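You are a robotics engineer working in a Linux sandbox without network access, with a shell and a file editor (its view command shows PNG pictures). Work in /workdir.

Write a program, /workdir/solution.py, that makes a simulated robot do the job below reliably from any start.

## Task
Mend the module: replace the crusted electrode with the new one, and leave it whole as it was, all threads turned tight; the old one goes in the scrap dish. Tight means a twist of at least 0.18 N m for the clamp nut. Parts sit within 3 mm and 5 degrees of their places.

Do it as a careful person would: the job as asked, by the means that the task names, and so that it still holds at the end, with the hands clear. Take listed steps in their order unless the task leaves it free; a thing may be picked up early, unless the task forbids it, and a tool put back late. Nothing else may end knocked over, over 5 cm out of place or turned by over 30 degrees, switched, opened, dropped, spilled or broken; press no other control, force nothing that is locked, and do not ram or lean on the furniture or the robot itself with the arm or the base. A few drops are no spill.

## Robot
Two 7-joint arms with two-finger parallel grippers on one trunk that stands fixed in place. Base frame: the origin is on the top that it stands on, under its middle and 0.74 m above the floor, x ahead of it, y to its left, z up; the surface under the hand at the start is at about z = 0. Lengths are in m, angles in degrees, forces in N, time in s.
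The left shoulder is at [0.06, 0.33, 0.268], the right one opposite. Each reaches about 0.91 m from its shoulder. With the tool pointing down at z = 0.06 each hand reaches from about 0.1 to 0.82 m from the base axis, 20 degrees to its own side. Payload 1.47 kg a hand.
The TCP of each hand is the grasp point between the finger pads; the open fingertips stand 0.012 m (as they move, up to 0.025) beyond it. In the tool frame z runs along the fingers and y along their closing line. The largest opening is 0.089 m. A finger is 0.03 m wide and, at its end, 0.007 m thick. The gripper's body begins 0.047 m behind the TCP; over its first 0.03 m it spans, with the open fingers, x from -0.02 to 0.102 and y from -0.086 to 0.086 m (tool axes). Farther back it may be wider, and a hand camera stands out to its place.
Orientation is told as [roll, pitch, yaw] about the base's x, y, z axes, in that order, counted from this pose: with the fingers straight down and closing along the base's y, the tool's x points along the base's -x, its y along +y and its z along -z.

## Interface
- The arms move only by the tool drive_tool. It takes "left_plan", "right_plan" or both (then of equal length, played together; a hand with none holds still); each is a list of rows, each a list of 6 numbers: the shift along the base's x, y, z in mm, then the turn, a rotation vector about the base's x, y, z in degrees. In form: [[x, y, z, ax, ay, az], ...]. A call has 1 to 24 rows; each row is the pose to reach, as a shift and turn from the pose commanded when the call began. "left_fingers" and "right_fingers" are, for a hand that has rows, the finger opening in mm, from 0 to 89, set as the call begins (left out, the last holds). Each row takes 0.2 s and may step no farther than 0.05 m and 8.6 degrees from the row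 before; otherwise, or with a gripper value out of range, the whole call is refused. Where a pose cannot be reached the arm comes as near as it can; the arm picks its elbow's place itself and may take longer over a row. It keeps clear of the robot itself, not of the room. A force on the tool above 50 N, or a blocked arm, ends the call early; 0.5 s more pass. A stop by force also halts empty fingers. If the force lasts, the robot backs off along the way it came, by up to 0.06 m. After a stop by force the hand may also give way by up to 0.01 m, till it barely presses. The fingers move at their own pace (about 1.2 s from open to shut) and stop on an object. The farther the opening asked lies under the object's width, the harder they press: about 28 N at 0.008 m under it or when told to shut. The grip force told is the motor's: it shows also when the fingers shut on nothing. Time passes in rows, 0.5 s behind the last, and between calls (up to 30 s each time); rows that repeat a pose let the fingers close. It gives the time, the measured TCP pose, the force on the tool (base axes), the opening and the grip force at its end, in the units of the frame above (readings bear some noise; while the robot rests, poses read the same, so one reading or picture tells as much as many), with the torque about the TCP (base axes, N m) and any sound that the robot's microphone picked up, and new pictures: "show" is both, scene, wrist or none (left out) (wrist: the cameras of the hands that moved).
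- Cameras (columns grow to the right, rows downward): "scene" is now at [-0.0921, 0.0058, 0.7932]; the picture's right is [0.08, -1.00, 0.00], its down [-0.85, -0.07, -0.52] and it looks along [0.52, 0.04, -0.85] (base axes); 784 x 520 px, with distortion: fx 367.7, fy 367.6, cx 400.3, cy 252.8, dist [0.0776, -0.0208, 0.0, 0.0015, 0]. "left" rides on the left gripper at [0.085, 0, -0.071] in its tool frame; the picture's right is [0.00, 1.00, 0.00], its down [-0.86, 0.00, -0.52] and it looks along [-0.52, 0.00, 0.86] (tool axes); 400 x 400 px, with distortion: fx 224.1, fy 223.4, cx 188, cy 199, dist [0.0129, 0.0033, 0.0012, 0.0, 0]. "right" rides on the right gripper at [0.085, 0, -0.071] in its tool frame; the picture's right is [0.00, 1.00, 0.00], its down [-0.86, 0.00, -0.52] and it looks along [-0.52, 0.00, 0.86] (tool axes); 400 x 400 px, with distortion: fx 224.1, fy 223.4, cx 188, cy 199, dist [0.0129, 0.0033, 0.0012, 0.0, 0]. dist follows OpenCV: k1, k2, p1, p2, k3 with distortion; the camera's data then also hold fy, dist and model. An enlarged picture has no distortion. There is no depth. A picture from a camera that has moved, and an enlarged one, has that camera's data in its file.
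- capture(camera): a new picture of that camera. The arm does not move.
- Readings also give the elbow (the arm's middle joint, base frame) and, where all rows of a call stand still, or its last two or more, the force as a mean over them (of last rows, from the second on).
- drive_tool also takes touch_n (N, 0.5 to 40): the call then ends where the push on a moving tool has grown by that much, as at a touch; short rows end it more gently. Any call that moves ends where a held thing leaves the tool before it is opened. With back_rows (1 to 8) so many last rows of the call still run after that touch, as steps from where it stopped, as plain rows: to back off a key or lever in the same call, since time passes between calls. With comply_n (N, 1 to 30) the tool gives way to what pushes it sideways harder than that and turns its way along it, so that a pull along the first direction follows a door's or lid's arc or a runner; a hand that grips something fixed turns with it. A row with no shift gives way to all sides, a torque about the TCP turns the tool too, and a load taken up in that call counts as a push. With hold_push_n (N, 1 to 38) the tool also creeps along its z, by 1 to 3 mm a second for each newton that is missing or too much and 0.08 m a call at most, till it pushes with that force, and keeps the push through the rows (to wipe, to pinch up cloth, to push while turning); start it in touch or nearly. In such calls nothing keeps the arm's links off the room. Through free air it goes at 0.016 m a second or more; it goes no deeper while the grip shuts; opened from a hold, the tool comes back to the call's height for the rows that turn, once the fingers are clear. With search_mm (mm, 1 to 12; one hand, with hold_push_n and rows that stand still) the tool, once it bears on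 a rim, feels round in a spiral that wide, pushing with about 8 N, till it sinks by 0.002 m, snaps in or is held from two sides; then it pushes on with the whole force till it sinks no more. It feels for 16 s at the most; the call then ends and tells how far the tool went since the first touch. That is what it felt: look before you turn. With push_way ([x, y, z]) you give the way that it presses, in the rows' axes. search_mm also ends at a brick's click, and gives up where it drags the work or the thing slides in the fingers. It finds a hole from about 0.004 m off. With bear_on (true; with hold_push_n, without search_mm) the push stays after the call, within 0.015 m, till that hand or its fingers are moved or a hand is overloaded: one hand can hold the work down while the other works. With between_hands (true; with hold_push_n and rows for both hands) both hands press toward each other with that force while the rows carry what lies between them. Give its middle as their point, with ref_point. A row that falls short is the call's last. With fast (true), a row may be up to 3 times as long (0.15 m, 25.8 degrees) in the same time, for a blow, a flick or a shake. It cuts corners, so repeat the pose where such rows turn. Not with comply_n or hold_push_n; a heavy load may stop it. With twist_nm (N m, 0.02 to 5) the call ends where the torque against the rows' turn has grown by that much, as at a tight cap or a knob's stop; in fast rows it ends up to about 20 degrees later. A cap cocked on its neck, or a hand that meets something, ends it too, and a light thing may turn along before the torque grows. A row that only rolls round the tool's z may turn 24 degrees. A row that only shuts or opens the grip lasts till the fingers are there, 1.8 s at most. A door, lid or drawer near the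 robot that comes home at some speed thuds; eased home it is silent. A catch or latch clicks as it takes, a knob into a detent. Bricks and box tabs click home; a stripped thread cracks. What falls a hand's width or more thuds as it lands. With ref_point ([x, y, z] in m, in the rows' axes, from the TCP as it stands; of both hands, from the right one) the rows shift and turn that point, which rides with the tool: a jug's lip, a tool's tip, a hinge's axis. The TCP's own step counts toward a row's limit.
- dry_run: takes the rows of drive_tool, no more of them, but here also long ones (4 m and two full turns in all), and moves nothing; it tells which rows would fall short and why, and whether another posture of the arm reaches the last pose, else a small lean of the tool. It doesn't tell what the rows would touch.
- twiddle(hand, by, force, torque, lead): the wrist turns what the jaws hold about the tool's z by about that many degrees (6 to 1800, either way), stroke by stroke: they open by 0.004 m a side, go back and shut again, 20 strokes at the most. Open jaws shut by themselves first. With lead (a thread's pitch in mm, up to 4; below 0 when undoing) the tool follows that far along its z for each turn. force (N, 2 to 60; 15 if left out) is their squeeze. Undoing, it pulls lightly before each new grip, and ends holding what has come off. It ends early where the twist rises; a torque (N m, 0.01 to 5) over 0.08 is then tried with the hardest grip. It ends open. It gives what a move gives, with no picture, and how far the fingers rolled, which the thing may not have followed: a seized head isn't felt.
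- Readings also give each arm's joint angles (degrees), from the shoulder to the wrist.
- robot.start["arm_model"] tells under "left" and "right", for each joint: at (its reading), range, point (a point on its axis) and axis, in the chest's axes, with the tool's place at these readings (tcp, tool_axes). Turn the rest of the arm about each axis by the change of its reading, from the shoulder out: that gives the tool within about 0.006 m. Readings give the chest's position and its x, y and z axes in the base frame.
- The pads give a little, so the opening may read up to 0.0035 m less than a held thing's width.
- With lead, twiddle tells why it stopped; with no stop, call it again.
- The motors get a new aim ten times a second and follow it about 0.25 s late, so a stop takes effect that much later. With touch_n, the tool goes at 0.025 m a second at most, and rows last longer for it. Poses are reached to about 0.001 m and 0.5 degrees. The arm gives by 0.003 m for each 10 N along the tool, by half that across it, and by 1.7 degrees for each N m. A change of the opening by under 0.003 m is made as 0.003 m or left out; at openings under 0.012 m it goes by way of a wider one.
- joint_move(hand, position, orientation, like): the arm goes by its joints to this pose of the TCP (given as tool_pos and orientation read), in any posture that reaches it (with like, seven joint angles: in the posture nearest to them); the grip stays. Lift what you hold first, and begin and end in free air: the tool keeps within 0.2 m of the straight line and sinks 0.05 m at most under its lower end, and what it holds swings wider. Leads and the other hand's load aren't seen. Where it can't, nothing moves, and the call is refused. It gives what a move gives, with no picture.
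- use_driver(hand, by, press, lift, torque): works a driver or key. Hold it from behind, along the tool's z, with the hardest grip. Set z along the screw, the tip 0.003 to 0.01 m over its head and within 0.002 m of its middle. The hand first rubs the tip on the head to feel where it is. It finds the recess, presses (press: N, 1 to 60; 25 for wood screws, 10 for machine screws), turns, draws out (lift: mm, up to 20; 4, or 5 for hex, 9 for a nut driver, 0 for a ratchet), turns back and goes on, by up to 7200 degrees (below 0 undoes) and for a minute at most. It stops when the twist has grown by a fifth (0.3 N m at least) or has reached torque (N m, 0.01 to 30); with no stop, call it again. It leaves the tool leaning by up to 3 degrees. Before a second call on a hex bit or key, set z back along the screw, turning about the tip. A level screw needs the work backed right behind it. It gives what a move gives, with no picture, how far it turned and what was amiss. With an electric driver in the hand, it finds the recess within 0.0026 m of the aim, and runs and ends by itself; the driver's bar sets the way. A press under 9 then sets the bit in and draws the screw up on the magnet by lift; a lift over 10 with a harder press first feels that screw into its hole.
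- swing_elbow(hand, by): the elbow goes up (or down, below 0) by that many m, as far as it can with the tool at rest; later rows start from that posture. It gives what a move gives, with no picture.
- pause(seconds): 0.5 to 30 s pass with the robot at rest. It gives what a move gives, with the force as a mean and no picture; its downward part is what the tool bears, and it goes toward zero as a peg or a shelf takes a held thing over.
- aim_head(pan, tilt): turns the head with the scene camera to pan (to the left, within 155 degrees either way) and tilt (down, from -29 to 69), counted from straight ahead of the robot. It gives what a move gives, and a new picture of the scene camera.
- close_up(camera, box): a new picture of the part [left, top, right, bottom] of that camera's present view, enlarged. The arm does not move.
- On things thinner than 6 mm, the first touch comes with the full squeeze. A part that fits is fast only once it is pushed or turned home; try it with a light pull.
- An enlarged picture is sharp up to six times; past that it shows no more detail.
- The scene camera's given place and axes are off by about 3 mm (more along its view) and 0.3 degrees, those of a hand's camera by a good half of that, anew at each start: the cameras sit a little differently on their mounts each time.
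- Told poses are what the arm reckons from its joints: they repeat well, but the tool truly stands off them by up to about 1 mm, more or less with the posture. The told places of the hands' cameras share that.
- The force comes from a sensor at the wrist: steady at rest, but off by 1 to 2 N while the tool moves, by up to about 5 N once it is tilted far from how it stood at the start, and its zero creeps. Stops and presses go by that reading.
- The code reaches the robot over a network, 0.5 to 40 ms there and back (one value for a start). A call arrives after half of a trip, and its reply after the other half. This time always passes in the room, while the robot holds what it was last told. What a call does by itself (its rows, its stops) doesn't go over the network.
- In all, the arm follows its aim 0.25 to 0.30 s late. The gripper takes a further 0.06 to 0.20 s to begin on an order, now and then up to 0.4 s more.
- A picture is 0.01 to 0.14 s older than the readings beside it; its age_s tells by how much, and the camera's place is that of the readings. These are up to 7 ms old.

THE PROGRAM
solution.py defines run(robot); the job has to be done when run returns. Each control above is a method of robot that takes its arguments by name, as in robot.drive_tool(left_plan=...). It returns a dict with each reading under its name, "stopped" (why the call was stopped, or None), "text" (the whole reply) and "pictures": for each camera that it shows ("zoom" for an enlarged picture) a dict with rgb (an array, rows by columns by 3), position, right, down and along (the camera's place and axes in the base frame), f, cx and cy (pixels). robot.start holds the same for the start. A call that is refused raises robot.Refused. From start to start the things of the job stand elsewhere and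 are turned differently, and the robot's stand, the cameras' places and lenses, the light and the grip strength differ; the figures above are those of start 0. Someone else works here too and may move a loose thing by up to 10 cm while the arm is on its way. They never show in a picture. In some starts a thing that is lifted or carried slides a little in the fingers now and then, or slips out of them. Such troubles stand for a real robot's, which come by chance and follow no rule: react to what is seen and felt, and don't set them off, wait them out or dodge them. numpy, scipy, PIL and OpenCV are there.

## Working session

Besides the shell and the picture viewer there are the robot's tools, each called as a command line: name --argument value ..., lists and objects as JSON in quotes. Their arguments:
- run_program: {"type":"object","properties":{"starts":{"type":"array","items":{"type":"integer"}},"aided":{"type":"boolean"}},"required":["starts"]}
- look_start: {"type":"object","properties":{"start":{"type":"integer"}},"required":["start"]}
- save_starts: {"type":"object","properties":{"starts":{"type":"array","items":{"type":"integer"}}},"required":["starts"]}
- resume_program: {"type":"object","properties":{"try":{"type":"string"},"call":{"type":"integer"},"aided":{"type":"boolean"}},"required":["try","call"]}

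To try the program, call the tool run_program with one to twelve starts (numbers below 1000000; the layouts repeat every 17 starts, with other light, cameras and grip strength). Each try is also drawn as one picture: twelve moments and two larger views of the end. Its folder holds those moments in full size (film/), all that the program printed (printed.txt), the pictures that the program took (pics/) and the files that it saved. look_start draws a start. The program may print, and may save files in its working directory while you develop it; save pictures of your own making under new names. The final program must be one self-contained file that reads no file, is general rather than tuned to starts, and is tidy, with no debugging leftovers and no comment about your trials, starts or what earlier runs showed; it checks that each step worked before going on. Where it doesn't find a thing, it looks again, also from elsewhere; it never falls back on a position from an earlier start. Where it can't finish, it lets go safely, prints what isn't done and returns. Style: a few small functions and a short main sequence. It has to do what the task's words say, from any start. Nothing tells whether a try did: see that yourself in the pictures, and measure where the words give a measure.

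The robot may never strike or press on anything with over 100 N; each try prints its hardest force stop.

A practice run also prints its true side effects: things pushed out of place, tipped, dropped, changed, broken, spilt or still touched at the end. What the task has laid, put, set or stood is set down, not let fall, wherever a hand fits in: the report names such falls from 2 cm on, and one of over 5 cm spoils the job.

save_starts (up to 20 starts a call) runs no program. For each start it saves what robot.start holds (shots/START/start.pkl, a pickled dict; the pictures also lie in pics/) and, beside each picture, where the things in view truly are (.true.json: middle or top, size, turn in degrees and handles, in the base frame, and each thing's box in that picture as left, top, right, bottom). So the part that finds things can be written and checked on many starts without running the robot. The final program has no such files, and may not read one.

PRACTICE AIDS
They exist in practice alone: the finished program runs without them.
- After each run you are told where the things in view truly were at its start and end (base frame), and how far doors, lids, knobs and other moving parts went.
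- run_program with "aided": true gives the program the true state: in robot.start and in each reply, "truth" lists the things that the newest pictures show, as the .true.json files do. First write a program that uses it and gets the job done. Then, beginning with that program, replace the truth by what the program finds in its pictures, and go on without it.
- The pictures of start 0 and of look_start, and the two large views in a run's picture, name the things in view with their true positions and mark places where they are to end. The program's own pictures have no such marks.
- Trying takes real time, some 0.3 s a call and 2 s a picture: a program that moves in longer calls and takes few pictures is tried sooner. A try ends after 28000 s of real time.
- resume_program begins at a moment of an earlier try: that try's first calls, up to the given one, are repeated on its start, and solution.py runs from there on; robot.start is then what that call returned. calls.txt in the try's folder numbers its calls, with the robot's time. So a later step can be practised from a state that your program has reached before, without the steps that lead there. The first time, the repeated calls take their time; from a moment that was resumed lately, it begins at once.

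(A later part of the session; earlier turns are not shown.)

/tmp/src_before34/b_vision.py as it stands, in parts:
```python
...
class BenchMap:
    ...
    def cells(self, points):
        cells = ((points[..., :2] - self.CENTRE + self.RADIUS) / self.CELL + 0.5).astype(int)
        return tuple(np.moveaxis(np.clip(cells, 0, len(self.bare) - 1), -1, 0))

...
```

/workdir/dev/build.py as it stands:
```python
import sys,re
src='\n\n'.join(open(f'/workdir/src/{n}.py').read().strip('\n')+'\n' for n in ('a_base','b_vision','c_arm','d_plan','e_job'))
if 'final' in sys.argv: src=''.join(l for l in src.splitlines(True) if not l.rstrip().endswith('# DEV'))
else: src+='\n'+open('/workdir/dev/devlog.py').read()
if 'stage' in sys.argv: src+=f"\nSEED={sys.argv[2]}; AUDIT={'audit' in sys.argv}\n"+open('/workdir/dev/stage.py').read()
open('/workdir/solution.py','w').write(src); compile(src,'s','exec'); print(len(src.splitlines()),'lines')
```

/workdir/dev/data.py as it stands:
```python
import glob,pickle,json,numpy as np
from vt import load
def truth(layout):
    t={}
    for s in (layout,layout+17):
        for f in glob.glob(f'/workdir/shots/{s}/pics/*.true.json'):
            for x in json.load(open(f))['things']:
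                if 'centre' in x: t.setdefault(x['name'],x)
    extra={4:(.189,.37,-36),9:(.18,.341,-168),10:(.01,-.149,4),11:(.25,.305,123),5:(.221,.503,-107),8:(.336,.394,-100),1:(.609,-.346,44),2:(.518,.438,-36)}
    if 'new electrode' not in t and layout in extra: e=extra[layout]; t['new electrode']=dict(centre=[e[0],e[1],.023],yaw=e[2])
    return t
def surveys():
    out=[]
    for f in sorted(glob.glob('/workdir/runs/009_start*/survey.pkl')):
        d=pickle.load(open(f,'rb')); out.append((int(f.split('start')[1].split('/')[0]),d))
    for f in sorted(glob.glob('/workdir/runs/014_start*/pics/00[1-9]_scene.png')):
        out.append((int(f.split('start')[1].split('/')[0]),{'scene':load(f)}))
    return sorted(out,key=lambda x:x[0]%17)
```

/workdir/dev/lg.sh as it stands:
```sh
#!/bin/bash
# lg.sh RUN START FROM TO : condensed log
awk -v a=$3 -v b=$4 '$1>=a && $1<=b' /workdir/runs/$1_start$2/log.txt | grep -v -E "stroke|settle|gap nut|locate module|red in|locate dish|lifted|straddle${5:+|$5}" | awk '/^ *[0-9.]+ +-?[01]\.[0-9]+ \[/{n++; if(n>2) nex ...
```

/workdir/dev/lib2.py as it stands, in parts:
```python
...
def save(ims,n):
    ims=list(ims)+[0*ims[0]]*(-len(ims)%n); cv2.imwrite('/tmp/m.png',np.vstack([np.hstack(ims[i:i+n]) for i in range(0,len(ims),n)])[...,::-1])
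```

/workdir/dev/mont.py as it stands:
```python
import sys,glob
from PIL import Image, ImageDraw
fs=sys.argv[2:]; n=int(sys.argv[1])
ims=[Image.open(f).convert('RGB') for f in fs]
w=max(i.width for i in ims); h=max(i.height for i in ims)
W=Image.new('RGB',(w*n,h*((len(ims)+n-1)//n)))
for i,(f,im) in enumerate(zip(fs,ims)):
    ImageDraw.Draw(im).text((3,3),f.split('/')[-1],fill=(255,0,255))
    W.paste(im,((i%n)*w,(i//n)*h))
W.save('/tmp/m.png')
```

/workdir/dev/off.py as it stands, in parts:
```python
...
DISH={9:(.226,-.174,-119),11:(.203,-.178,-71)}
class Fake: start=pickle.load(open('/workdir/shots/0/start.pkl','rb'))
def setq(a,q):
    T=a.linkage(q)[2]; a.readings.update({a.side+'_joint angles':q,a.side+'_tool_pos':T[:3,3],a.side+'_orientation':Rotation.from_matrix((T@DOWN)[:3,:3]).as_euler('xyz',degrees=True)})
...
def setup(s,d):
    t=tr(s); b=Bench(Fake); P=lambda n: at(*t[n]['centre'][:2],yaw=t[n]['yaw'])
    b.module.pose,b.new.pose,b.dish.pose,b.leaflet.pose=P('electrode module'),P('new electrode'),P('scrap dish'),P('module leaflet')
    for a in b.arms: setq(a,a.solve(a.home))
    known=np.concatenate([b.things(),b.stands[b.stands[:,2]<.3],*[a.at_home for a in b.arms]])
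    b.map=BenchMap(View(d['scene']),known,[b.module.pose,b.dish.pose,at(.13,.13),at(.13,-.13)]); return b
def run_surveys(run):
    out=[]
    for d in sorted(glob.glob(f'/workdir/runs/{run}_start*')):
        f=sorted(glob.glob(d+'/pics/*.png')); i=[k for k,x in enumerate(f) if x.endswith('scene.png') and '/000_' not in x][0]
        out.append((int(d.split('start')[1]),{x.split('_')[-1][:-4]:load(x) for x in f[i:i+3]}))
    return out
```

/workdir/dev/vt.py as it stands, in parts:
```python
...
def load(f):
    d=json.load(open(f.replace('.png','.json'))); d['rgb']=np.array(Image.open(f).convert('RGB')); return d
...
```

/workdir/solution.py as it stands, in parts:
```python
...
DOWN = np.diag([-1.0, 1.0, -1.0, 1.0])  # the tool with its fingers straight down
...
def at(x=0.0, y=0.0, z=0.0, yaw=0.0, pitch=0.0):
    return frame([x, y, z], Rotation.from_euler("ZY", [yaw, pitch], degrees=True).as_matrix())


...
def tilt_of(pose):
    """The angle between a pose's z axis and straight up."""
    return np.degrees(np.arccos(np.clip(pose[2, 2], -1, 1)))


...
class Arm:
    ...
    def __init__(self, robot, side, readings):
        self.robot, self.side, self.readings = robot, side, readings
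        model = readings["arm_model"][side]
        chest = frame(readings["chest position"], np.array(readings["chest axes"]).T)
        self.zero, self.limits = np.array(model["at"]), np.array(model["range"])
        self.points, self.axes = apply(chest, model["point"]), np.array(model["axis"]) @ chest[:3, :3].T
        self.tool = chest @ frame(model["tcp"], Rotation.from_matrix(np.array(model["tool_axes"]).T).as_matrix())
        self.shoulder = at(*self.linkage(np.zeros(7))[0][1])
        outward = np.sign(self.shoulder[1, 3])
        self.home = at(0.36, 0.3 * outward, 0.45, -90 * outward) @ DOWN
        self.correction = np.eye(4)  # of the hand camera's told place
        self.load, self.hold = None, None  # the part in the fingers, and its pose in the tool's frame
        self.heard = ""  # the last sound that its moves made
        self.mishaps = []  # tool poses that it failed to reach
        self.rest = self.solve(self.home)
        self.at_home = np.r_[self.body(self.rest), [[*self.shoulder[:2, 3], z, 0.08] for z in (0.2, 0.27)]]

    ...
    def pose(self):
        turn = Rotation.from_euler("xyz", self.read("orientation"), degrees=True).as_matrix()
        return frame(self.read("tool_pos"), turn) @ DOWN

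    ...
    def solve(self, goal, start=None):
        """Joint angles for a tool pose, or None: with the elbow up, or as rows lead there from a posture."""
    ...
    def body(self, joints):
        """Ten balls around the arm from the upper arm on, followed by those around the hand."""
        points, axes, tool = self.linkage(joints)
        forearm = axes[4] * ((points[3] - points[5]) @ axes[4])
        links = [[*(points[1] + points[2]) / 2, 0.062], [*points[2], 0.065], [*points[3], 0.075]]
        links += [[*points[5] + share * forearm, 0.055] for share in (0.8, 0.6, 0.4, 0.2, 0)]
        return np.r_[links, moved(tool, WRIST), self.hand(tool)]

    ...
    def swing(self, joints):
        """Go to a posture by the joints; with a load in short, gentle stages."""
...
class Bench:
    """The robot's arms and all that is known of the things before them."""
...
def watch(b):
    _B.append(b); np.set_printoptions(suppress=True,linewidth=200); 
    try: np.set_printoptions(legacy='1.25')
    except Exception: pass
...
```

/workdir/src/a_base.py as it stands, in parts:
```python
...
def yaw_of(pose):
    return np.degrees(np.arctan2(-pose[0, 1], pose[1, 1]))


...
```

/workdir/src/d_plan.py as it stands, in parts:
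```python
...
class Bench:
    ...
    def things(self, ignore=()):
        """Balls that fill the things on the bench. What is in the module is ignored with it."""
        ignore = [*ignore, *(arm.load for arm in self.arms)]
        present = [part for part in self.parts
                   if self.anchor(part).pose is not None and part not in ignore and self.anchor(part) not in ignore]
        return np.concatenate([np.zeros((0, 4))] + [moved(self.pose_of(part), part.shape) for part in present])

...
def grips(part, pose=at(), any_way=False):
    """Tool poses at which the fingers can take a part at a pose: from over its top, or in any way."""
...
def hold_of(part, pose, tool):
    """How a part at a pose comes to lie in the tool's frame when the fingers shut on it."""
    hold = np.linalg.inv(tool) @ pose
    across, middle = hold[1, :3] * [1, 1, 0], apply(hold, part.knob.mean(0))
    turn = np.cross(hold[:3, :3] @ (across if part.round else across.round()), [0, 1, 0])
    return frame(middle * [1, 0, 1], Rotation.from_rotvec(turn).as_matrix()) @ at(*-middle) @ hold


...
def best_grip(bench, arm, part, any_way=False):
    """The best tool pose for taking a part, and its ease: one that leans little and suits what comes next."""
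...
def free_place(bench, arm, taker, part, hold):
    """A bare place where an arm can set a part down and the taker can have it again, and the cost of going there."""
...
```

View /tmp/m.png

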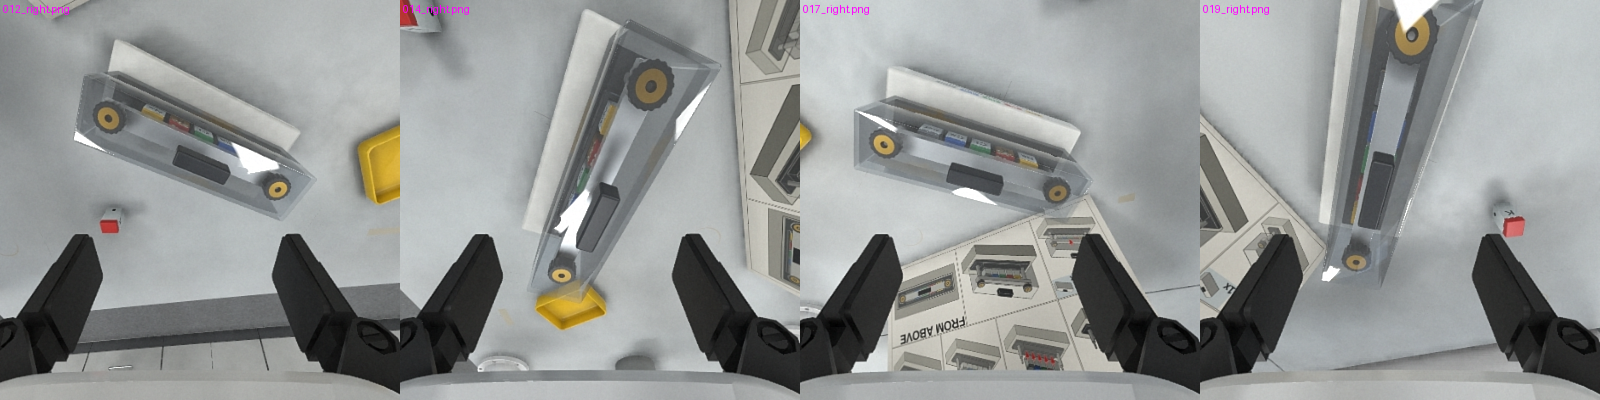

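```bash
cd /workdir && echo 603; bash dev/lg.sh 034 603 200 262 "carry|hold"; bash dev/lg.sh 034 603 755 800; echo 605; bash dev/lg.sh 034 605 165 215 "hold"; bash dev/lg.sh 034 605 540 720 "hold|gap"; echo 606; bash dev/lg.sh 034 606 395 470 "hold|gap"; bash dev/lg.sh 034 606 660 696 | head -12
```

```text
603
 208.4 slip nut at [0.201 0.15  0.138] staged
 208.4 SETBACK staged drop of the nut
 224.2 inspect nut [{[0.355, 0.225, 0.119], 'yaw': -157.0, 'tilt': 0}, {[0.492, 0.099, 0.014], 'yaw': 5.0, 'tilt': 90}]
 224.2     0.28 [0.166 0.175 0.117] tilt 90 te -184.7 -58.3 yaw -0.8 z 0.119/0.117 tilt 0/90
 224.2     0.25 [0.33  0.182 0.113] tilt 60 te -28.5 -35.6 yaw 0.3 z 0.119/0.118 tilt 0/60
 224.2 sweep nut []
 239.4 sweep nut ['0.88 0.435 0.268', '0.84 0.504 -0.244', '0.63 0.332 0.454', '0.58 -0.067 -0.185', '0.56 0.353 0.421', '0.50 0.512 -0.239']
 255.2 inspect nut [{[0.355, 0.225, 0.119], 'yaw': -157.0, 'tilt': 0}, {[0.492, 0.099, 0.014], 'yaw': 5.0, 'tilt': 90}]
 255.2     0.60 [0.492 0.091 0.014] tilt 90 te -0.4 0.4 yaw -1.1 z 0.014/0.014 tilt 90/90
 255.2     0.54 [0.493 0.091 0.012] tilt 91 te 0.0 -0.2 yaw 28.4 z 0.014/0.012 tilt 90/91
 255.2 == take a nut off
 761.8 hold bar 0.86 (-0.0 -0.0 0.5 | -0.0 0.0 0.2) knob [ 0.2  0.1 19.4]
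 768.5 is_down bar (0.8 -0.3 0.0 | -0.2 -0.1 -0.1) [-0.2  0.2  1.3]
 775.2 confirm bar 0.89 (0.5 0.2 0.0 | 0.0 -0.0 0.0)
 775.2 == screw a nut tight
 778.2 locate nut 0.86 (0.4 0.9 -0.0 | -0.0 -0.0 1.2) te -0.1 1.3 yaw -0.0 z 0.014/0.014 tilt 90/90
 778.2 take nut left lean 0 tilt 90
 778.2 SETBACK the nut is out of reach
 791.3 inspect nut [{[0.339, 0.05, 0.008], 'yaw': 22.0, 'tilt': 0}, {[0.492, 0.099, 0.014], 'yaw': 5.0, 'tilt': 90}]
 791.3     0.73 [0.493 0.091 0.014] tilt 90 te -0.1 0.5 yaw -0.8 z 0.014/0.014 tilt 90/90
 791.3     0.61 [0.491 0.11  0.014] tilt 90 te -0.0 3.1 yaw 0.1 z 0.014/0.014 tilt 90/90
 795.7 locate nut 0.82 (-0.3 -0.1 -0.0 | -0.0 -0.0 0.8) te -0.5 0.4 yaw 3.3 z 0.014/0.014 tilt 90/90
 795.7 take nut left lean 0 tilt 90
 795.7 SETBACK the nut is out of reach
605
 168.1 carry nut 22 up to 0.165, ends 0.014 over
 171.4 slip nut at [0.29  0.143 0.139] staged
 171.4 SETBACK staged drop of the nut
 184.8 inspect nut []
 184.8     0.80 [ 0.343  0.097 -0.   ] tilt 0 
 184.8     0.68 [ 0.342  0.098 -0.002] tilt 4 
 184.8 == take a nut off
 540.8 travel left [2.04, 0.03] 2 0.03 4
 544.8 travel left [29.99, 0.03] 2 0.03 4
 552.3 locate bar 1.0 (0.9 0.2 -0.0 | 0.0 -0.0 0.0) 
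 552.3 take bar left lean 0 tilt 0
 559.4 locate bar 0.1 (4.6 -0.8 -0.0 | 0.0 0.0 4.1) 
 559.4    sighted 0.74 (-2.4 72.6 -0.0 | 0.0 -0.0 179.7) 
 559.4 SETBACK the bar has moved
 566.4 travel left [31.1, 0.03] 2 0.03 4
 573.8 travel left [18.45, 0.03] 2 0.03 4
 581.9 locate bar 1.0 (-0.2 -0.1 -0.0 | 0.0 -0.0 -0.0) 
 581.9 take bar left lean 0 tilt 0
 588.8 locate bar 0.83 (-0.0 -0.2 -0.0 | 0.0 -0.0 -0.0) 
 594.6 carry bar 59 up to 0.167, ends 0.042 over
 617.0 is_down bar (-0.2 -0.6 -0.2 | -0.1 -0.1 0.2) [ 0.4 -0.1  0.2]
 626.6 confirm bar 0.87 (0.0 -0.2 -0.0 | 0.0 -0.0 0.1)
 626.6 == screw a nut tight
 635.1 locate nut 0.84 (-0.1 -0.0 -0.0 | -0.0 -0.0 1.3) 
 635.1 take nut left lean 0 tilt 0
 642.0 locate nut 0.68 (-0.2 -0.2 0.0 | 0.0 0.0 -8.0) 
 647.6 collar 0.61
 647.6 SETBACK the nut is upside down
 656.6 locate nut 0.9 (0.1 0.4 -0.0 | 0.0 0.0 -1.3) 
 656.6 take nut left lean 0 tilt 180
 663.6 locate nut 0.79 (0.0 -0.2 -0.0 | 0.0 0.0 -1.1) 
 671.6 carry nut 26 up to 0.085, ends 0.014 over
 683.6 set_down nut True (-0.2 -0.2 0.1 | -0.1 -0.0 -0.2) [ 0.3   -0.09   0.016] 180
 691.0 locate nut 0.86 (-0.4 -0.2 -0.0 | 0.0 0.0 -1.7) 
 691.0 take nut left lean 30 tilt 180
 698.0 locate nut 0.71 (0.6 -0.8 -0.0 | 0.0 0.0 -3.3) 
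 704.8 carry nut None
 715.4 travel left [129.63, 79.11, 22.19, 27.15, 13.48, 5.68] 6 5.68 4
 715.4 SETBACK joint_move was refused: it found no way there; nothing moved
 715.4 carry nut None
 715.4 travel left [57.85, 16.14, 22.12, 27.16, 13.48, 5.68] 6 5.68 4
 715.4 SETBACK joint_move was refused: it found no way there; nothing moved
 715.4 carry nut None
 715.4 travel left [16.38, 1.13, 22.11, 27.14, 13.49, 5.68] 6 1.13 4
 715.4 SETBACK joint_move was refused: it found no way there; nothing moved
 715.4 carry nut None
 715.4 travel left [68.27, 50.69, 22.13, 27.11, 13.47, 5.68] 6 5.68 4
 715.4 SETBACK joint_move was refused: it found no way there; nothing moved
 715.4 carry nut None
 715.4 travel left [97.57, 64.87, 22.14, 27.12, 13.47, 5.68] 6 5.68 4
 715.4 SETBACK joint_move was refused: it found no way there; nothing moved
 715.4 SETBACK there is no room to set the nut down
 715.4 SETBACK there is no room to set the nut down
 715.4 SETBACK there is no room to set the nut down
 715.4 SETBACK there is no room to set the nut down
 715.4 SETBACK there is no room to set the nut down
 715.4 SETBACK there is no room to set the nut down
606
 399.2 carry bar 54 up to 0.323, ends 0.016 over
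 401.9   sound thud
 401.9 slip bar at [0.235 0.103 0.14 ] staged
 401.9 SETBACK staged drop of the bar
 415.9 inspect bar [{[0.35, 0.026, 0.006], 'yaw': -128.0, 'tilt': 0}]
 415.9     0.67 [ 0.349  0.026 -0.   ] tilt 0 te -0.9 -0.2 yaw -0.2 z 0.006/0.006 tilt 0/0
 415.9     0.67 [ 0.349  0.026 -0.   ] tilt 0 te -0.9 -0.2 yaw -0.2 z 0.006/0.006 tilt 0/0
 415.9 == find the crusted el
 447.6 direction [0.87 0.39]
 447.6 confirm crusted el 0.94 (0.2 0.3 -0.0 | 0.0 -0.0 -0.1)
 447.6 == scrap the crusted el
 464.0 take crusted el right lean 0 tilt 0
 663.7 is_down new el (0.2 1.4 0.9 | -2.0 1.7 0.0) [-4.8 -9.   9.3]
 671.7 confirm new el 0.98 (-0.3 -0.1 -0.0 | 0.0 -0.0 -0.5)
 671.7 == put the bar on
 682.1 locate bar 0.97 (3.0 -0.2 0.0 | 0.0 -0.0 0.6) te 2.1 -0.4 yaw 0.4 z 0.006/0.006 tilt 0/0
 682.1 take bar left lean 33 tilt 0
 689.5 locate bar 0.99 (0.3 0.1 0.0 | 0.0 -0.0 -0.0) te 2.4 -0.3 yaw 0.4 z 0.006/0.006 tilt 0/0
 693.9 gap bar 0.0198 28.3 [-1.   0.1  0.1]
 693.9 hold bar 0.78 (1.6 -2.1 1.0 | 0.1 -0.0 -0.2) knob [-8.7 -0.  23.1]
 695.1 SETBACK there is no room to set the bar down
 695.1 SETBACK there is no room to set the bar down
 695.1 SETBACK there is no room to set the bar down
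 695.1 SETBACK there is no room to set the bar down
```

```bash
cd /workdir && awk '$2>=700 && $2<=716' runs/034_start605/calls.txt | cut -c1-330 | tail -9; ls runs/034_start605/film | tr '\n' ' '; ls runs/034_start603/pics | grep png | sort -n | tail -5; python3 dev/mont.py 3 $(ls runs/034_start603/pics/*.png | sort -t/ -k4 -n | tail -3)
```

```text
372 701.4 s drive_tool
373 702.1 s drive_tool
374 703.6 s drive_tool
375 703.6 s capture
376 704.8 s drive_tool
377 712.8 s drive_tool
378 715.4 s drive_tool
00_0s.png 01_35s.png 02_61s.png 03_101s.png 04_145s.png 05_181s.png 06_261s.png 07_328s.png 08_463s.png 09_645s.png 10_723s.png 11_833s.png 562_left.png
564_left.png
566_left.png
568_left.png
570_left.png
```

```bash
cd /workdir && python3 - <<'EOF'
from PIL import Image
a=Image.open('/tmp/m.png').convert('RGB'); b=Image.open('runs/034_start605/film/10_723s.png').convert('RGB'); print(b.size)
b=b.resize((int(b.width*400/b.height),400)); W=Image.new('RGB',(a.width+b.width,400)); W.paste(a,(0,0)); W.paste(b,(a.width,0)); W.save('/tmp/m2.png')
EOF
tail -12 runs/034_start605/calls.txt
```

```text
(640, 400)
375 703.6 s capture
376 704.8 s drive_tool
377 712.8 s drive_tool
378 715.4 s drive_tool
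379 822.8 s drive_tool
380 823.7 s drive_tool
381 825.0 s drive_tool
382 827.5 s drive_tool
383 828.3 s drive_tool
384 830.2 s joint_move
385 832.1 s joint_move
386 833.0 s joint_move
```

View /tmp/m2.png

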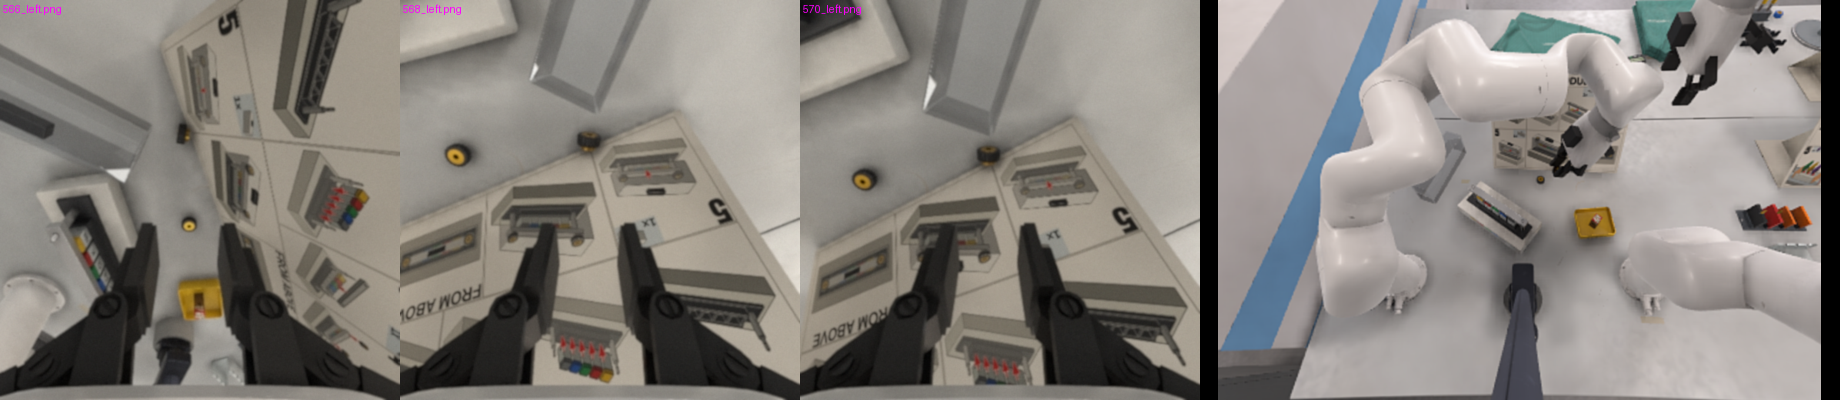

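```bash
cd /workdir && python3 dev/build.py && cat >> solution.py <<'EOF'

import pickle
def run(robot):
    S=dict(robot.start)
    r=robot.pause(seconds=0.5)
    print([k for k in S if 'arm_model' in k])
    if 'arm_model' not in S: S['arm_model']=MODEL
    S.update(r); robot.start=S
    b=Bench(robot); watch(b); L,R=b.arms
    print('L',L.pose[:3,3],L.joints,'lean',tilt_of(L.pose@DOWN),'R',R.pose[:3,3],R.joints, 'rest',R.rest.round(0))
    def gap():
        a,c=L.body(L.joints),R.body(R.joints); D=cdist(a[:,:3],c[:,:3])-a[:,3:]-c[:,3]; return round(D.min(),3),np.unravel_index(D.argmin(),D.shape)
    print('gap',gap())
    def tryit(name,q):
        q0=L.joints
        try: L.swing(q); print(name,'ok gap',gap()); L.swing(q0)
        except Setback as e: 
            a,c=L.body(q),R.body(R.joints); D=cdist(a[:,:3],c[:,:3])-a[:,3:]-c[:,3]; print(name,'refused; goal gap',round(D.min(),3),e)
    P=L.pose
    for name,T in (('up1',at(z=.01)@P),('up5',at(z=.05)@P),('up10',at(z=.10)@P),('up20',at(z=.2)@P),('left5',at(y=.05)@P),('right5',at(y=-.05)@P)):
        tryit(name+' own posture',L.solve(T,L.joints)); tryit(name+' planar',L.solve(T))
    print('planar',L.solve(P).round(0))
EOF
python3 - <<'EOF'
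import pickle
S=pickle.load(open('/workdir/shots/0/start.pkl','rb'))
open('/workdir/solution.py','a').write('\nMODEL='+repr(S['arm_model'])+'\n')
EOF
```

```text
1617 lines
```

resume_program --try "034_start605" --call 378

```text
start 605: the program crashed; ended at 719 s after 9 calls; force stops 0; side effects: em nut0 is still touched; picture: runs/035_start605/film.png
truly, at the start (base frame, m): electrode module middle [0.237, 0.072, 0.061], turned -127.0 degrees; sodium electrode middle [0.27, 0.117, 0.076], turned -127.0 degrees; new electrode middle [0.01, -0.149, 0.023], turned 4.0 degrees; chloride electrode middle [0.237, 0.072, 0.076], turned -127.0 degrees; calcium electrode middle [0.22, 0.049, 0.076], turned -127.0 degrees; reference electrode middle [0.204, 0.027, 0.076], turned -127.0 degrees; clamp bar middle [0.237, 0.072, 0.105], turned -127.0 degrees; clamp nut middle [0.29, 0.142, 0.119], turned -127.0 degrees; clamp nut middle [0.185, 0.001, 0.119], turned -127.0 degrees; electrode cover middle [0.237, 0.072, 0.1], turned -127.0 degrees; crusted electrode middle [0.254, 0.094, 0.076], turned -127.0 degrees; dish top [0.221, -0.215, 0.004], turned -85.0 degrees; module leaflet middle [0.512, -0.109, 0.133], turned -93.0 degrees; scrap dish middle [0.221, -0.215, 0.013], turned -85.0 degrees
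truly, at the end (base frame, m): electrode module middle [0.236, 0.073, 0.061], turned -126.0 degrees; sodium electrode middle [0.269, 0.118, 0.076], turned -126.0 degrees; new electrode middle [0.252, 0.096, 0.076], turned 54.0 degrees; chloride electrode middle [0.236, 0.073, 0.076], turned -126.0 degrees; calcium electrode middle [0.219, 0.05, 0.076], turned -126.0 degrees; reference electrode middle [0.203, 0.028, 0.076], turned -126.0 degrees; clamp bar middle [0.236, 0.073, 0.105], turned -126.0 degrees; clamp nut middle [0.3, -0.092, 0.184], turned -2.0 degrees; clamp nut middle [0.375, -0.056, 0.008], turned 51.0 degrees; electrode cover middle [0.4, 0.269, 0.055], turned 160.0 degrees; crusted electrode middle [0.22, -0.216, 0.027], turned -129.0 degrees; dish top [0.221, -0.215, 0.004], turned -85.0 degrees; module leaflet middle [0.512, -0.109, 0.133], turned -93.0 degrees; scrap dish middle [0.221, -0.215, 0.013], turned -85.0 degrees
['arm_model']
L [ 0.3018 -0.0963  0.205 ] [ 63.3  31.1   0.3  77.5  -6.1 101.2 -10.9] lean 30.40014874171757 R [ 0.3605 -0.3002  0.4097] [  6.  -31.4  -0.3 115.7   0.   95.5  95.6] rest [  6. -29.   0. 107.   0. 102.  96.]
gap (0.009, (9, 18))
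up1 own posture ok gap (0.009, (9, 18))
up1 planar ok gap (0.008, (9, 18))
up5 own posture refused; goal gap -0.009 joint_move was refused: it found no way there; nothing moved
up5 planar refused; goal gap -0.009 joint_move was refused: it found no way there; nothing moved
up10 own posture refused; goal gap -0.016 joint_move was refused: it found no way there; nothing moved
up10 planar refused; goal gap -0.016 joint_move was refused: it found no way there; nothing moved
Traceback (most recent call last):
  File "solution.py", line 1638, in run
    tryit(name+' own posture',L.solve(T,L.joints)); tryit(name+' planar',L.solve(T))
    ~~~~~^^^^^^^^^^^^^^^^^^^^^^^^^^^^^^^^^^^^^^^^^
  File "solution.py", line 1633, in tryit
    try: L.swing(q); print(name,'ok gap',gap()); L.swing(q0)
         ~~~~~~~^^^
  File "solution.py", line 615, in swing
    path = [self.linkage(between)[2][:3, 3] for between in np.linspace(self.joints, joints, 6)]
                                                           ~~~~~~~~~~~^^^^^^^^^^^^^^^^^^^^^^^^
TypeError: unsupported operand type(s) for -: 'NoneType' and 'float'
```

```bash
cd /workdir/dev && cat > h1.py <<'EOF'
from off import *
S=dict(run_surveys('034')); b=setup(606,S[606]); L,R=b.arms; b.worker=L
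for p,T in ((b.cover,at(.37,-.139,0,-84)),(b.nuts[0],at(.5,-.071)),(b.nuts[1],at(.499,-.152)),(b.bar,at(.352,.024,0,-128)),(b.old,b.dish.pose)): p.pose=T; p.seated=False
b.new.seated=True
print('vertical',best_grip(b,L,b.bar)[1],best_grip(b,R,b.bar)[1],'any',best_grip(b,L,b.bar,True)[1],best_grip(b,R,b.bar,True)[1])
T,e=best_grip(b,L,b.bar,True); h=hold_of(b.bar,b.bar.pose,T); setq(L,L.solve(T)); L.load,L.hold=b.bar,h
for name,hh in (('lean',h),('vertical',np.linalg.inv(grips(b.bar)[0]))):
    L.hold=hh
    try: P,c=free_place(b,L,L,b.bar,hh); print(name,P[:2,3],yaw_of(P),c)
    except Setback as x: print(name,x)
img=np.clip(b.map.rgb*160,0,255).astype(np.uint8).copy(); img[b.map.bench]=(img[b.map.bench]*[.7,1,.7]).astype(np.uint8)
for q in b.things(): i,j=b.map.cells(q[:3]); img[i,j]=(255,0,0)
from PIL import Image; Image.fromarray(img[::-1,::-1][60:290,60:300]).resize((720,690),0).save('/tmp/m.png')
EOF
python3 h1.py; grep -E "set_down|carry" ../runs/034_start606/log.txt | cut -c1-140
```

```text
vertical -0.03215207426972311 -0.03215236991102627 any 0.0057875218356244415 -0.03215236991102627
lean [0.34 0.43] -99.99999999999999 0.35367930379781076
vertical [0.34 0.43] 80.0 0.35367930379781076
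  50.7 carry cover 35 up to 0.262, ends 0.017 over
  69.8 carry cover 35 up to 0.262, ends 0.017 over
  83.7 set_down cover True (0.7 0.1 -0.3 | 0.0 0.4 -0.0) [ 0.36 -0.13  0.  ] 0
 187.2 carry nut 69 up to 0.241, ends 0.014 over
 233.0 carry nut 65 up to 0.243, ends 0.014 over
 259.4 set_down nut True (-0.1 0.9 -0.5 | 0.1 0.1 -0.3) [ 0.5  -0.07  0.  ] 0
 355.9 carry nut 63 up to 0.164, ends 0.014 over
 378.2 set_down nut True (0.8 -0.3 -0.2 | -0.1 0.0 0.0) [ 0.5  -0.15  0.  ] 0
 399.2 carry bar 54 up to 0.323, ends 0.016 over
 479.0 carry crusted electrode 28 up to 0.186, ends 0.016 over
 525.1 carry crusted electrode 52 up to 0.248, ends 0.016 over
 549.0 set_down crusted electrode True (0.6 0.6 -0.1 | -0.1 -0.2 -0.1) [ 0.58 -0.11  0.  ] 0
 578.7 carry crusted electrode 50 up to 0.159, ends 0.021 over
 592.3 carry crusted electrode 4 up to 0.065, ends 0.012 over
 596.9 set_down crusted electrode True (0.4 -0.2 0.1 | -0.0 0.0 -0.0) [ 0.202 -0.176  0.004] 0
 628.0 carry new electrode 31 up to 0.181, ends 0.064 over
```

```bash
cd /workdir && head -12 runs/034_start606/log.txt | cut -c1-170; grep -h " worker " runs/0{28,29,30,34}_start*/log.txt | awk '{print $3}' | tr '\n' ' '; ls -d runs/0{28,29,30,34}_start* | sed 's/.*start//' | awk '{printf "%d ", $1%17}'
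```

```text
   0.0 == find the parts
   9.8 sweep module ['0.90 0.241 0.102', '0.90 0.241 0.102', '0.85 0.231 0.104', '0.85 0.231 0.104', '0.45 0.288 -0.478', '0.45 0.288 -0.478']
   9.8 sweep dish ['0.98 0.207 -0.176', '0.98 0.207 -0.176', '0.96 0.199 -0.183', '0.96 0.199 -0.183', '0.46 0.218 -0.182', '0.46 0.218 -0.182']
   9.8 sweep new electrode ['0.90 0.247 0.307', '0.90 0.247 0.307', '0.61 0.306 -0.485', '0.61 0.306 -0.485', '0.59 0.306 -0.472', '0.59 0.306 -0.472']
   9.8 worker right [[-1.0, 0.0, 0.26], [0.98, 0.22, 1.1], [0.0, 1.0, 0.9], [-0.31, -0.95, 0.65]]
   9.8 == measure the module
  35.5 calibrate [0.79 0.74 0.76 0.68] (0.8 1.2 -1.9 | 0.1 0.1 0.0) truth err -0.7 0.2 yaw -0.6 z 0.061/0.025 tilt 0/0
  35.5 == take the cover off
  39.2 locate module 0.96 (0.1 -0.1 -0.0 | 0.0 0.0 -0.1) truth err -0.6 0.1 yaw -0.7 z 0.061/0.025 tilt 0/0
  39.2 take cover right lean 0 tilt 0
  41.6 locate module 0.96 (0.0 0.4 0.0 | 0.0 0.0 -0.0) truth err -0.6 0.5 yaw -0.7 z 0.061/0.026 tilt 0/0
  44.8    settle (-0.2 0.5 -0.3 | 0.2 0.1 -0.3)
right left left left left left left left right left left left left right left right left left left left left left left left left right right left left left left left right left left right left right left right left left left left left left left right 3 4 7 9 10 11 13 14 16 4 9 10 0 1 2 3 5 6 7 8 9 11 13 15 0 1 3 4 5 7 9 10 12 13 14 16 0 1 2 3 4 5 6 7 8 9 10 11 
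```

View /tmp/m.png

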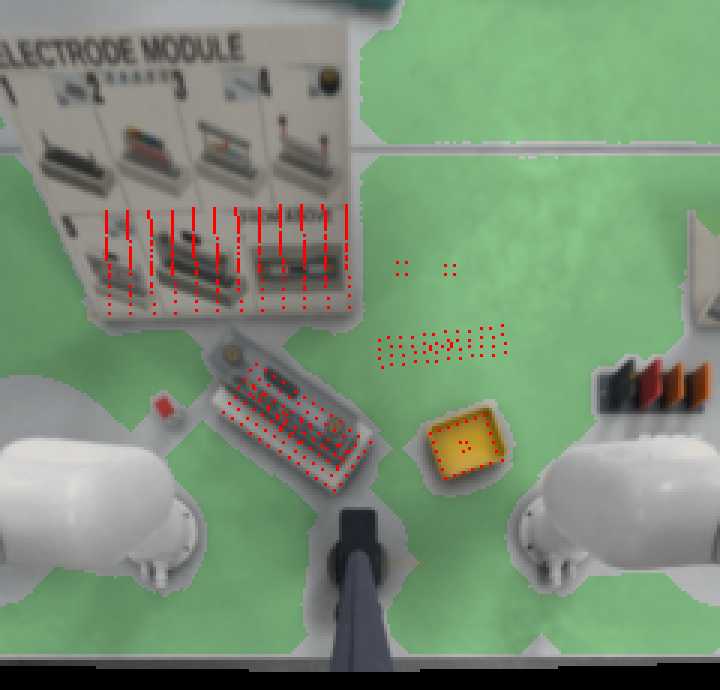

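```bash
cd /workdir && echo 604; awk '$1>=130 && $1<=316' runs/034_start604/log.txt | grep -v -E "settle|gap nut" | cut -c1-120 | awk 'NR<=8 || NR>=20' | head -60
```

```text
604
 145.6 locate module 0.95 (-0.1 -0.0 0.0 | -0.0 -0.0 0.0) truth err 1.2 -1.1 yaw 0.3 z 0.061/0.026 tilt 0/0
 153.5 straddle [ -0. 130. 260.] [1. 1.] (-0.4 0.6 0.1 | 0.0 -0.0 -0.5)
 161.2 stroke 260 0.8 [-4.3 -0.7  2.7] -0.02 None
 170.4 stroke 260 1.6 [-3.6  0.2  3.6] -0.02 None
 179.4 stroke 260 2.3 [-3.8 -0.4  1.4] -0.03 None
 188.1 stroke 260 3.0 [-3.8 -2.7  0.5] -0.03 None
 197.3 stroke 260 3.7 [-3.4  1.4  4.3] -0.04 None
 206.5 stroke 260 4.5 [-3.4 -1.8  0.8] -0.02 None
 285.3 SETBACK the nut does not come off
 291.2 locate module 0.87 (0.3 -0.7 0.0 | -0.0 0.0 0.2) truth err 1.1 -1.3 yaw 0.5 z 0.061/0.026 tilt 0/0
 299.1 straddle [ -0. 130. 260.] [1. 1.] (-0.2 0.2 0.3 | 0.0 -0.0 1.8)
 308.3 stroke 260 6.0 [-1.9 -2.1 -0.7] 0.0 None
 309.9 hold nut 0.71 (1.2 0.5 -0.0 | -0.0 -0.0 -1.1) knob [ 0.  -0.  17.8]
 311.9 lifted [-0.3 -0.1 -0.3]
 311.9 carry nut 19 up to 0.165, ends 0.014 over
 315.7 slip nut at [0.263 0.09  0.138] staged
 315.7 SETBACK staged drop of the nut
```

```bash
cd /workdir && echo 595; bash dev/lg.sh 034 595 342 372 "travel"; bash dev/lg.sh 034 595 440 490 "travel|carry|hold";  echo 596; bash dev/lg.sh 034 596 385 480 "travel|carry"; echo 599; bash dev/lg.sh 034 599 352 470 "travel|carry"
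```

```text
595
 342.0 slip bar at [ 0.441 -0.036  0.141] staged
 342.0 SETBACK staged drop of the bar
 353.6 inspect bar [{[0.413, -0.158, 0.006], 'yaw': 169.0, 'tilt': 180}]
 353.6     0.89 [ 0.412 -0.157 -0.   ] tilt 0 te -0.7 0.9 yaw -0.3 z 0.006/0.006 tilt 180/0
 353.6     0.89 [ 0.412 -0.157 -0.   ] tilt 0 te -0.7 0.9 yaw -0.3 z 0.006/0.006 tilt 180/0
 353.6 == find the crusted el
 369.5    sighted 0.84 (-0.1 0.1 -0.0 | -0.0 -0.0 -179.9) te -0.4 0.8 yaw 0.3 z 0.061/0.025 tilt 0/0
 369.5 direction [0.42 0.85]
 369.5 confirm crusted el 0.91 (0.2 0.2 -0.0 | 0.0 -0.0 0.3)
 369.5 == scrap the crusted el
 449.2 is_down new el (1.0 -0.5 0.3 | -0.0 -0.2 0.1) [ 1.2 -0.3 -0.9]
 455.7 confirm new el 0.92 (-0.1 -0.0 -0.0 | 0.0 -0.0 0.0)
 455.7 == put the bar on
 462.2 locate bar 1.0 (-0.3 -0.6 -0.0 | -0.0 0.0 -0.0) te -0.9 0.4 yaw -0.3 z 0.006/0.006 tilt 180/0
 462.2 take bar left lean 33 tilt 0
 468.6 SETBACK the left hand touched something on its way down
 485.0 locate bar 1.0 (0.2 -0.7 0.0 | -0.0 -0.0 0.2) te -0.7 -0.3 yaw -0.1 z 0.006/0.006 tilt 180/0
 485.0 take bar right lean 33 tilt 0
596
 385.9 slip crusted el at [ 0.61  -0.182  0.088] staged
 385.9 SETBACK staged drop of the crusted el
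 403.3 inspect crusted el [{[0.763, -0.082, 0.013], 'yaw': -135.0, 'tilt': 90}]
 403.3     0.58 [ 0.782 -0.096  0.011] tilt 90 te 2.2 1.7 yaw -87.5 z 0.013/0.011 tilt 90/90
 403.3     0.57 [ 0.782 -0.096  0.011] tilt 90 te 2.2 1.7 yaw -87.4 z 0.013/0.011 tilt 90/90
 440.1 locate crusted el 0.43 (-1.4 -3.6 -0.0 | -0.0 -0.0 -3.6) te 1.8 -0.9 yaw 89.0 z 0.013/0.011 tilt 90/90
 440.1 take crusted el right lean 45 tilt 90
 448.4 locate crusted el 0.27 (1.9 -2.3 -0.0 | -0.0 -0.0 -0.2) te 3.8 -3.2 yaw 88.7 z 0.013/0.011 tilt 90/90
 455.9 gap crusted el 0.022 20.5 [ 0.4 -0.2 -0.4]
 455.9 SETBACK the fingers missed the crusted el
 472.5 inspect crusted el [{[0.763, -0.082, 0.013], 'yaw': -137.0, 'tilt': 90}]
 472.5     0.75 [ 0.78  -0.1    0.013] tilt 90 te 0.9 -1.2 yaw 56.4 z 0.013/0.013 tilt 90/90
 472.5     0.46 [ 0.748 -0.066  0.013] tilt 90 te 0.4 -0.4 yaw -64.1 z 0.013/0.013 tilt 90/90
599
 352.2 slip nut at [0.281 0.121 0.138] staged
 352.2 SETBACK staged drop of the nut
 368.9 inspect nut [{[0.318, 0.106, 0.053], 'yaw': -159.0, 'tilt': 180}, {[0.3, -0.03, 0.008], 'yaw': 54.0, 'tilt': 0}]
 368.9     0.77 [0.319 0.106 0.045] tilt 0 te 0.6 -0.0 yaw 45.8 z 0.053/0.053 tilt 180/0
 368.9     0.74 [0.319 0.106 0.042] tilt 1 te 0.8 -0.0 yaw 45.5 z 0.053/0.050 tilt 180/1
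 380.8 locate nut 0.82 (-0.1 0.8 -0.0 | 0.0 -0.0 -3.2) te 0.5 0.8 yaw 42.6 z 0.053/0.053 tilt 180/0
 380.8 take nut left lean 0 tilt 0
 386.2 locate nut 0.73 (-0.6 -0.1 0.0 | -0.0 0.0 -0.8) te -0.0 0.7 yaw 41.8 z 0.053/0.053 tilt 180/0
 389.6 SETBACK the left hand touched something on its way down
 407.9 inspect nut [{[0.317, 0.108, 0.053], 'yaw': -158.0, 'tilt': 180}, {[0.3, -0.03, 0.008], 'yaw': 54.0, 'tilt': 0}]
 407.9     0.78 [0.318 0.108 0.045] tilt 0 te 0.7 0.3 yaw 2.2 z 0.053/0.053 tilt 180/0
 407.9     0.73 [0.318 0.109 0.042] tilt 5 te 0.7 0.6 yaw -23.9 z 0.053/0.051 tilt 180/5
 419.5 locate nut 0.78 (0.4 0.8 0.0 | -0.0 0.0 -4.1) te 1.2 1.1 yaw -1.8 z 0.053/0.053 tilt 180/0
 419.5 take nut left lean 0 tilt 0
 425.1 locate nut 0.72 (-0.5 -0.5 0.0 | -0.0 0.0 -2.5) te 0.7 0.6 yaw -4.3 z 0.053/0.053 tilt 180/0
 428.4 SETBACK the left hand touched something on its way down
 445.6 inspect nut [{[0.316, 0.11, 0.053], 'yaw': -158.0, 'tilt': 180}, {[0.3, -0.03, 0.008], 'yaw': 54.0, 'tilt': 0}]
 445.6     0.77 [0.316 0.111 0.045] tilt 0 te 0.0 1.0 yaw 1.5 z 0.053/0.053 tilt 180/0
 445.6     0.74 [0.316 0.111 0.042] tilt 0 te 0.0 1.0 yaw -3.1 z 0.053/0.050 tilt 180/0
 459.2 locate nut 0.81 (0.5 -0.4 -0.0 | 0.0 0.0 -0.6) te 0.5 0.6 yaw 0.9 z 0.053/0.053 tilt 180/0
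 459.2 take nut left lean 0 tilt 0
 464.4 locate nut 0.75 (-0.2 0.1 0.0 | -0.0 0.0 -1.5) te 0.3 0.7 yaw -0.6 z 0.053/0.053 tilt 180/0
 467.7 collar 0.44
 467.7 SETBACK the nut is upside down
```

```bash
cd /workdir && awk '$1>=206 && $1<=290' runs/034_start604/log.txt | cut -c1-120 | head -50; grep -c tug runs/034_start*/log.txt | tr '\n' ' '; grep -c tug runs/028_start*/log.txt | sed 's/.*://' | tr '\n' ' '
```

```text
 206.5 stroke 260 4.5 [-3.4 -1.8  0.8] -0.02 None
 212.5 gap nut 0.0277 24.2 [-3.3  0.7  0.9]
 215.5 stroke 260 5.2 [-4.2  1.   4. ] -0.03 None
 221.9 gap nut 0.0277 24.1 [-0.3 -0.2  0.1]
 225.1 stroke 260 5.9 [-3.9  0.9  4.1] -0.03 None
 229.9    settle (-0.5 0.7 -0.5 | 0.0 0.2 -0.8)
 230.7    settle (0.7 -0.6 0.5 | -0.0 -0.3 -0.1)
 231.5    settle (-0.6 -0.3 -0.7 | 0.0 0.2 -0.2)
 234.1 gap nut 0.0281 26.6 [-0.1  0.1 -0.2]
 237.1 stroke 260 6.0 [-3.9 -1.4  3.4] 0.0 None
 242.8 gap nut 0.0277 27.9 [ 0.2 -0.3  0.4]
 245.7 stroke 261 6.0 [-3.6 -2.5  0. ] 0.0 None
 247.0 tug 9 [-0.4 -0.6 -0.1]
 251.4    settle (0.4 0.6 2.8 | -0.0 -0.1 -0.3)
 252.2    settle (-0.1 0.5 1.6 | -0.0 -0.1 0.0)
 253.0    settle (-0.2 -0.1 0.2 | -0.0 -0.1 0.0)
 254.1 gap nut 0.0271 28.2 [0.1 2.1 0.5]
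 257.1 stroke 260 6.0 [-0.7  1.9 -2.1] -0.27 None
 258.3 tug 10 [-1.4  1.1  0. ]
 262.3    settle (-0.3 -0.2 1.3 | 0.2 -0.0 -0.5)
 263.1    settle (-0.0 -0.2 0.7 | 0.2 0.0 0.1)
 264.4 gap nut 0.0277 27.6 [0.1 1.2 0.3]
 267.6 stroke 260 6.0 [-3.8  0.6  0.1] -0.18 None
 268.8 tug 11 [-1.5  0.3  0.1]
 272.7    settle (0.1 -0.0 2.2 | -0.1 0.0 -0.1)
 273.4    settle (0.2 -0.1 1.4 | -0.1 -0.0 0.3)
 274.2    settle (0.2 -0.1 0.2 | -0.1 0.0 -0.3)
 275.6 gap nut 0.0277 28.0 [0.  1.6 0.4]
 278.5 stroke 259 6.0 [-2.2  0.9 -0.3] -0.3 None
 279.8 tug 12 [-2.   1.   0.5]
 283.8    settle (-0.3 0.2 1.5 | -0.1 0.0 0.0)
 284.5    settle (0.9 0.1 0.5 | -0.0 0.1 0.3)
 285.3    settle (-0.1 0.1 0.7 | 0.0 0.0 -0.2)
 285.3 SETBACK the nut does not come off
runs/034_start595/log.txt:0 runs/034_start596/log.txt:0 runs/034_start597/log.txt:0 runs/034_start598/log.txt:0 runs/034_start599/log.txt:0 runs/034_start600/log.txt:0 runs/034_start601/log.txt:0 runs/034_start602/log.txt:0 runs/034_start603/log.txt:0 runs/034_start604/log.txt:4 runs/034_start605/log.txt:0 runs/034_start606/log.txt:0 0 0 0 2 1 0 0 0 2 1 0 0 
```

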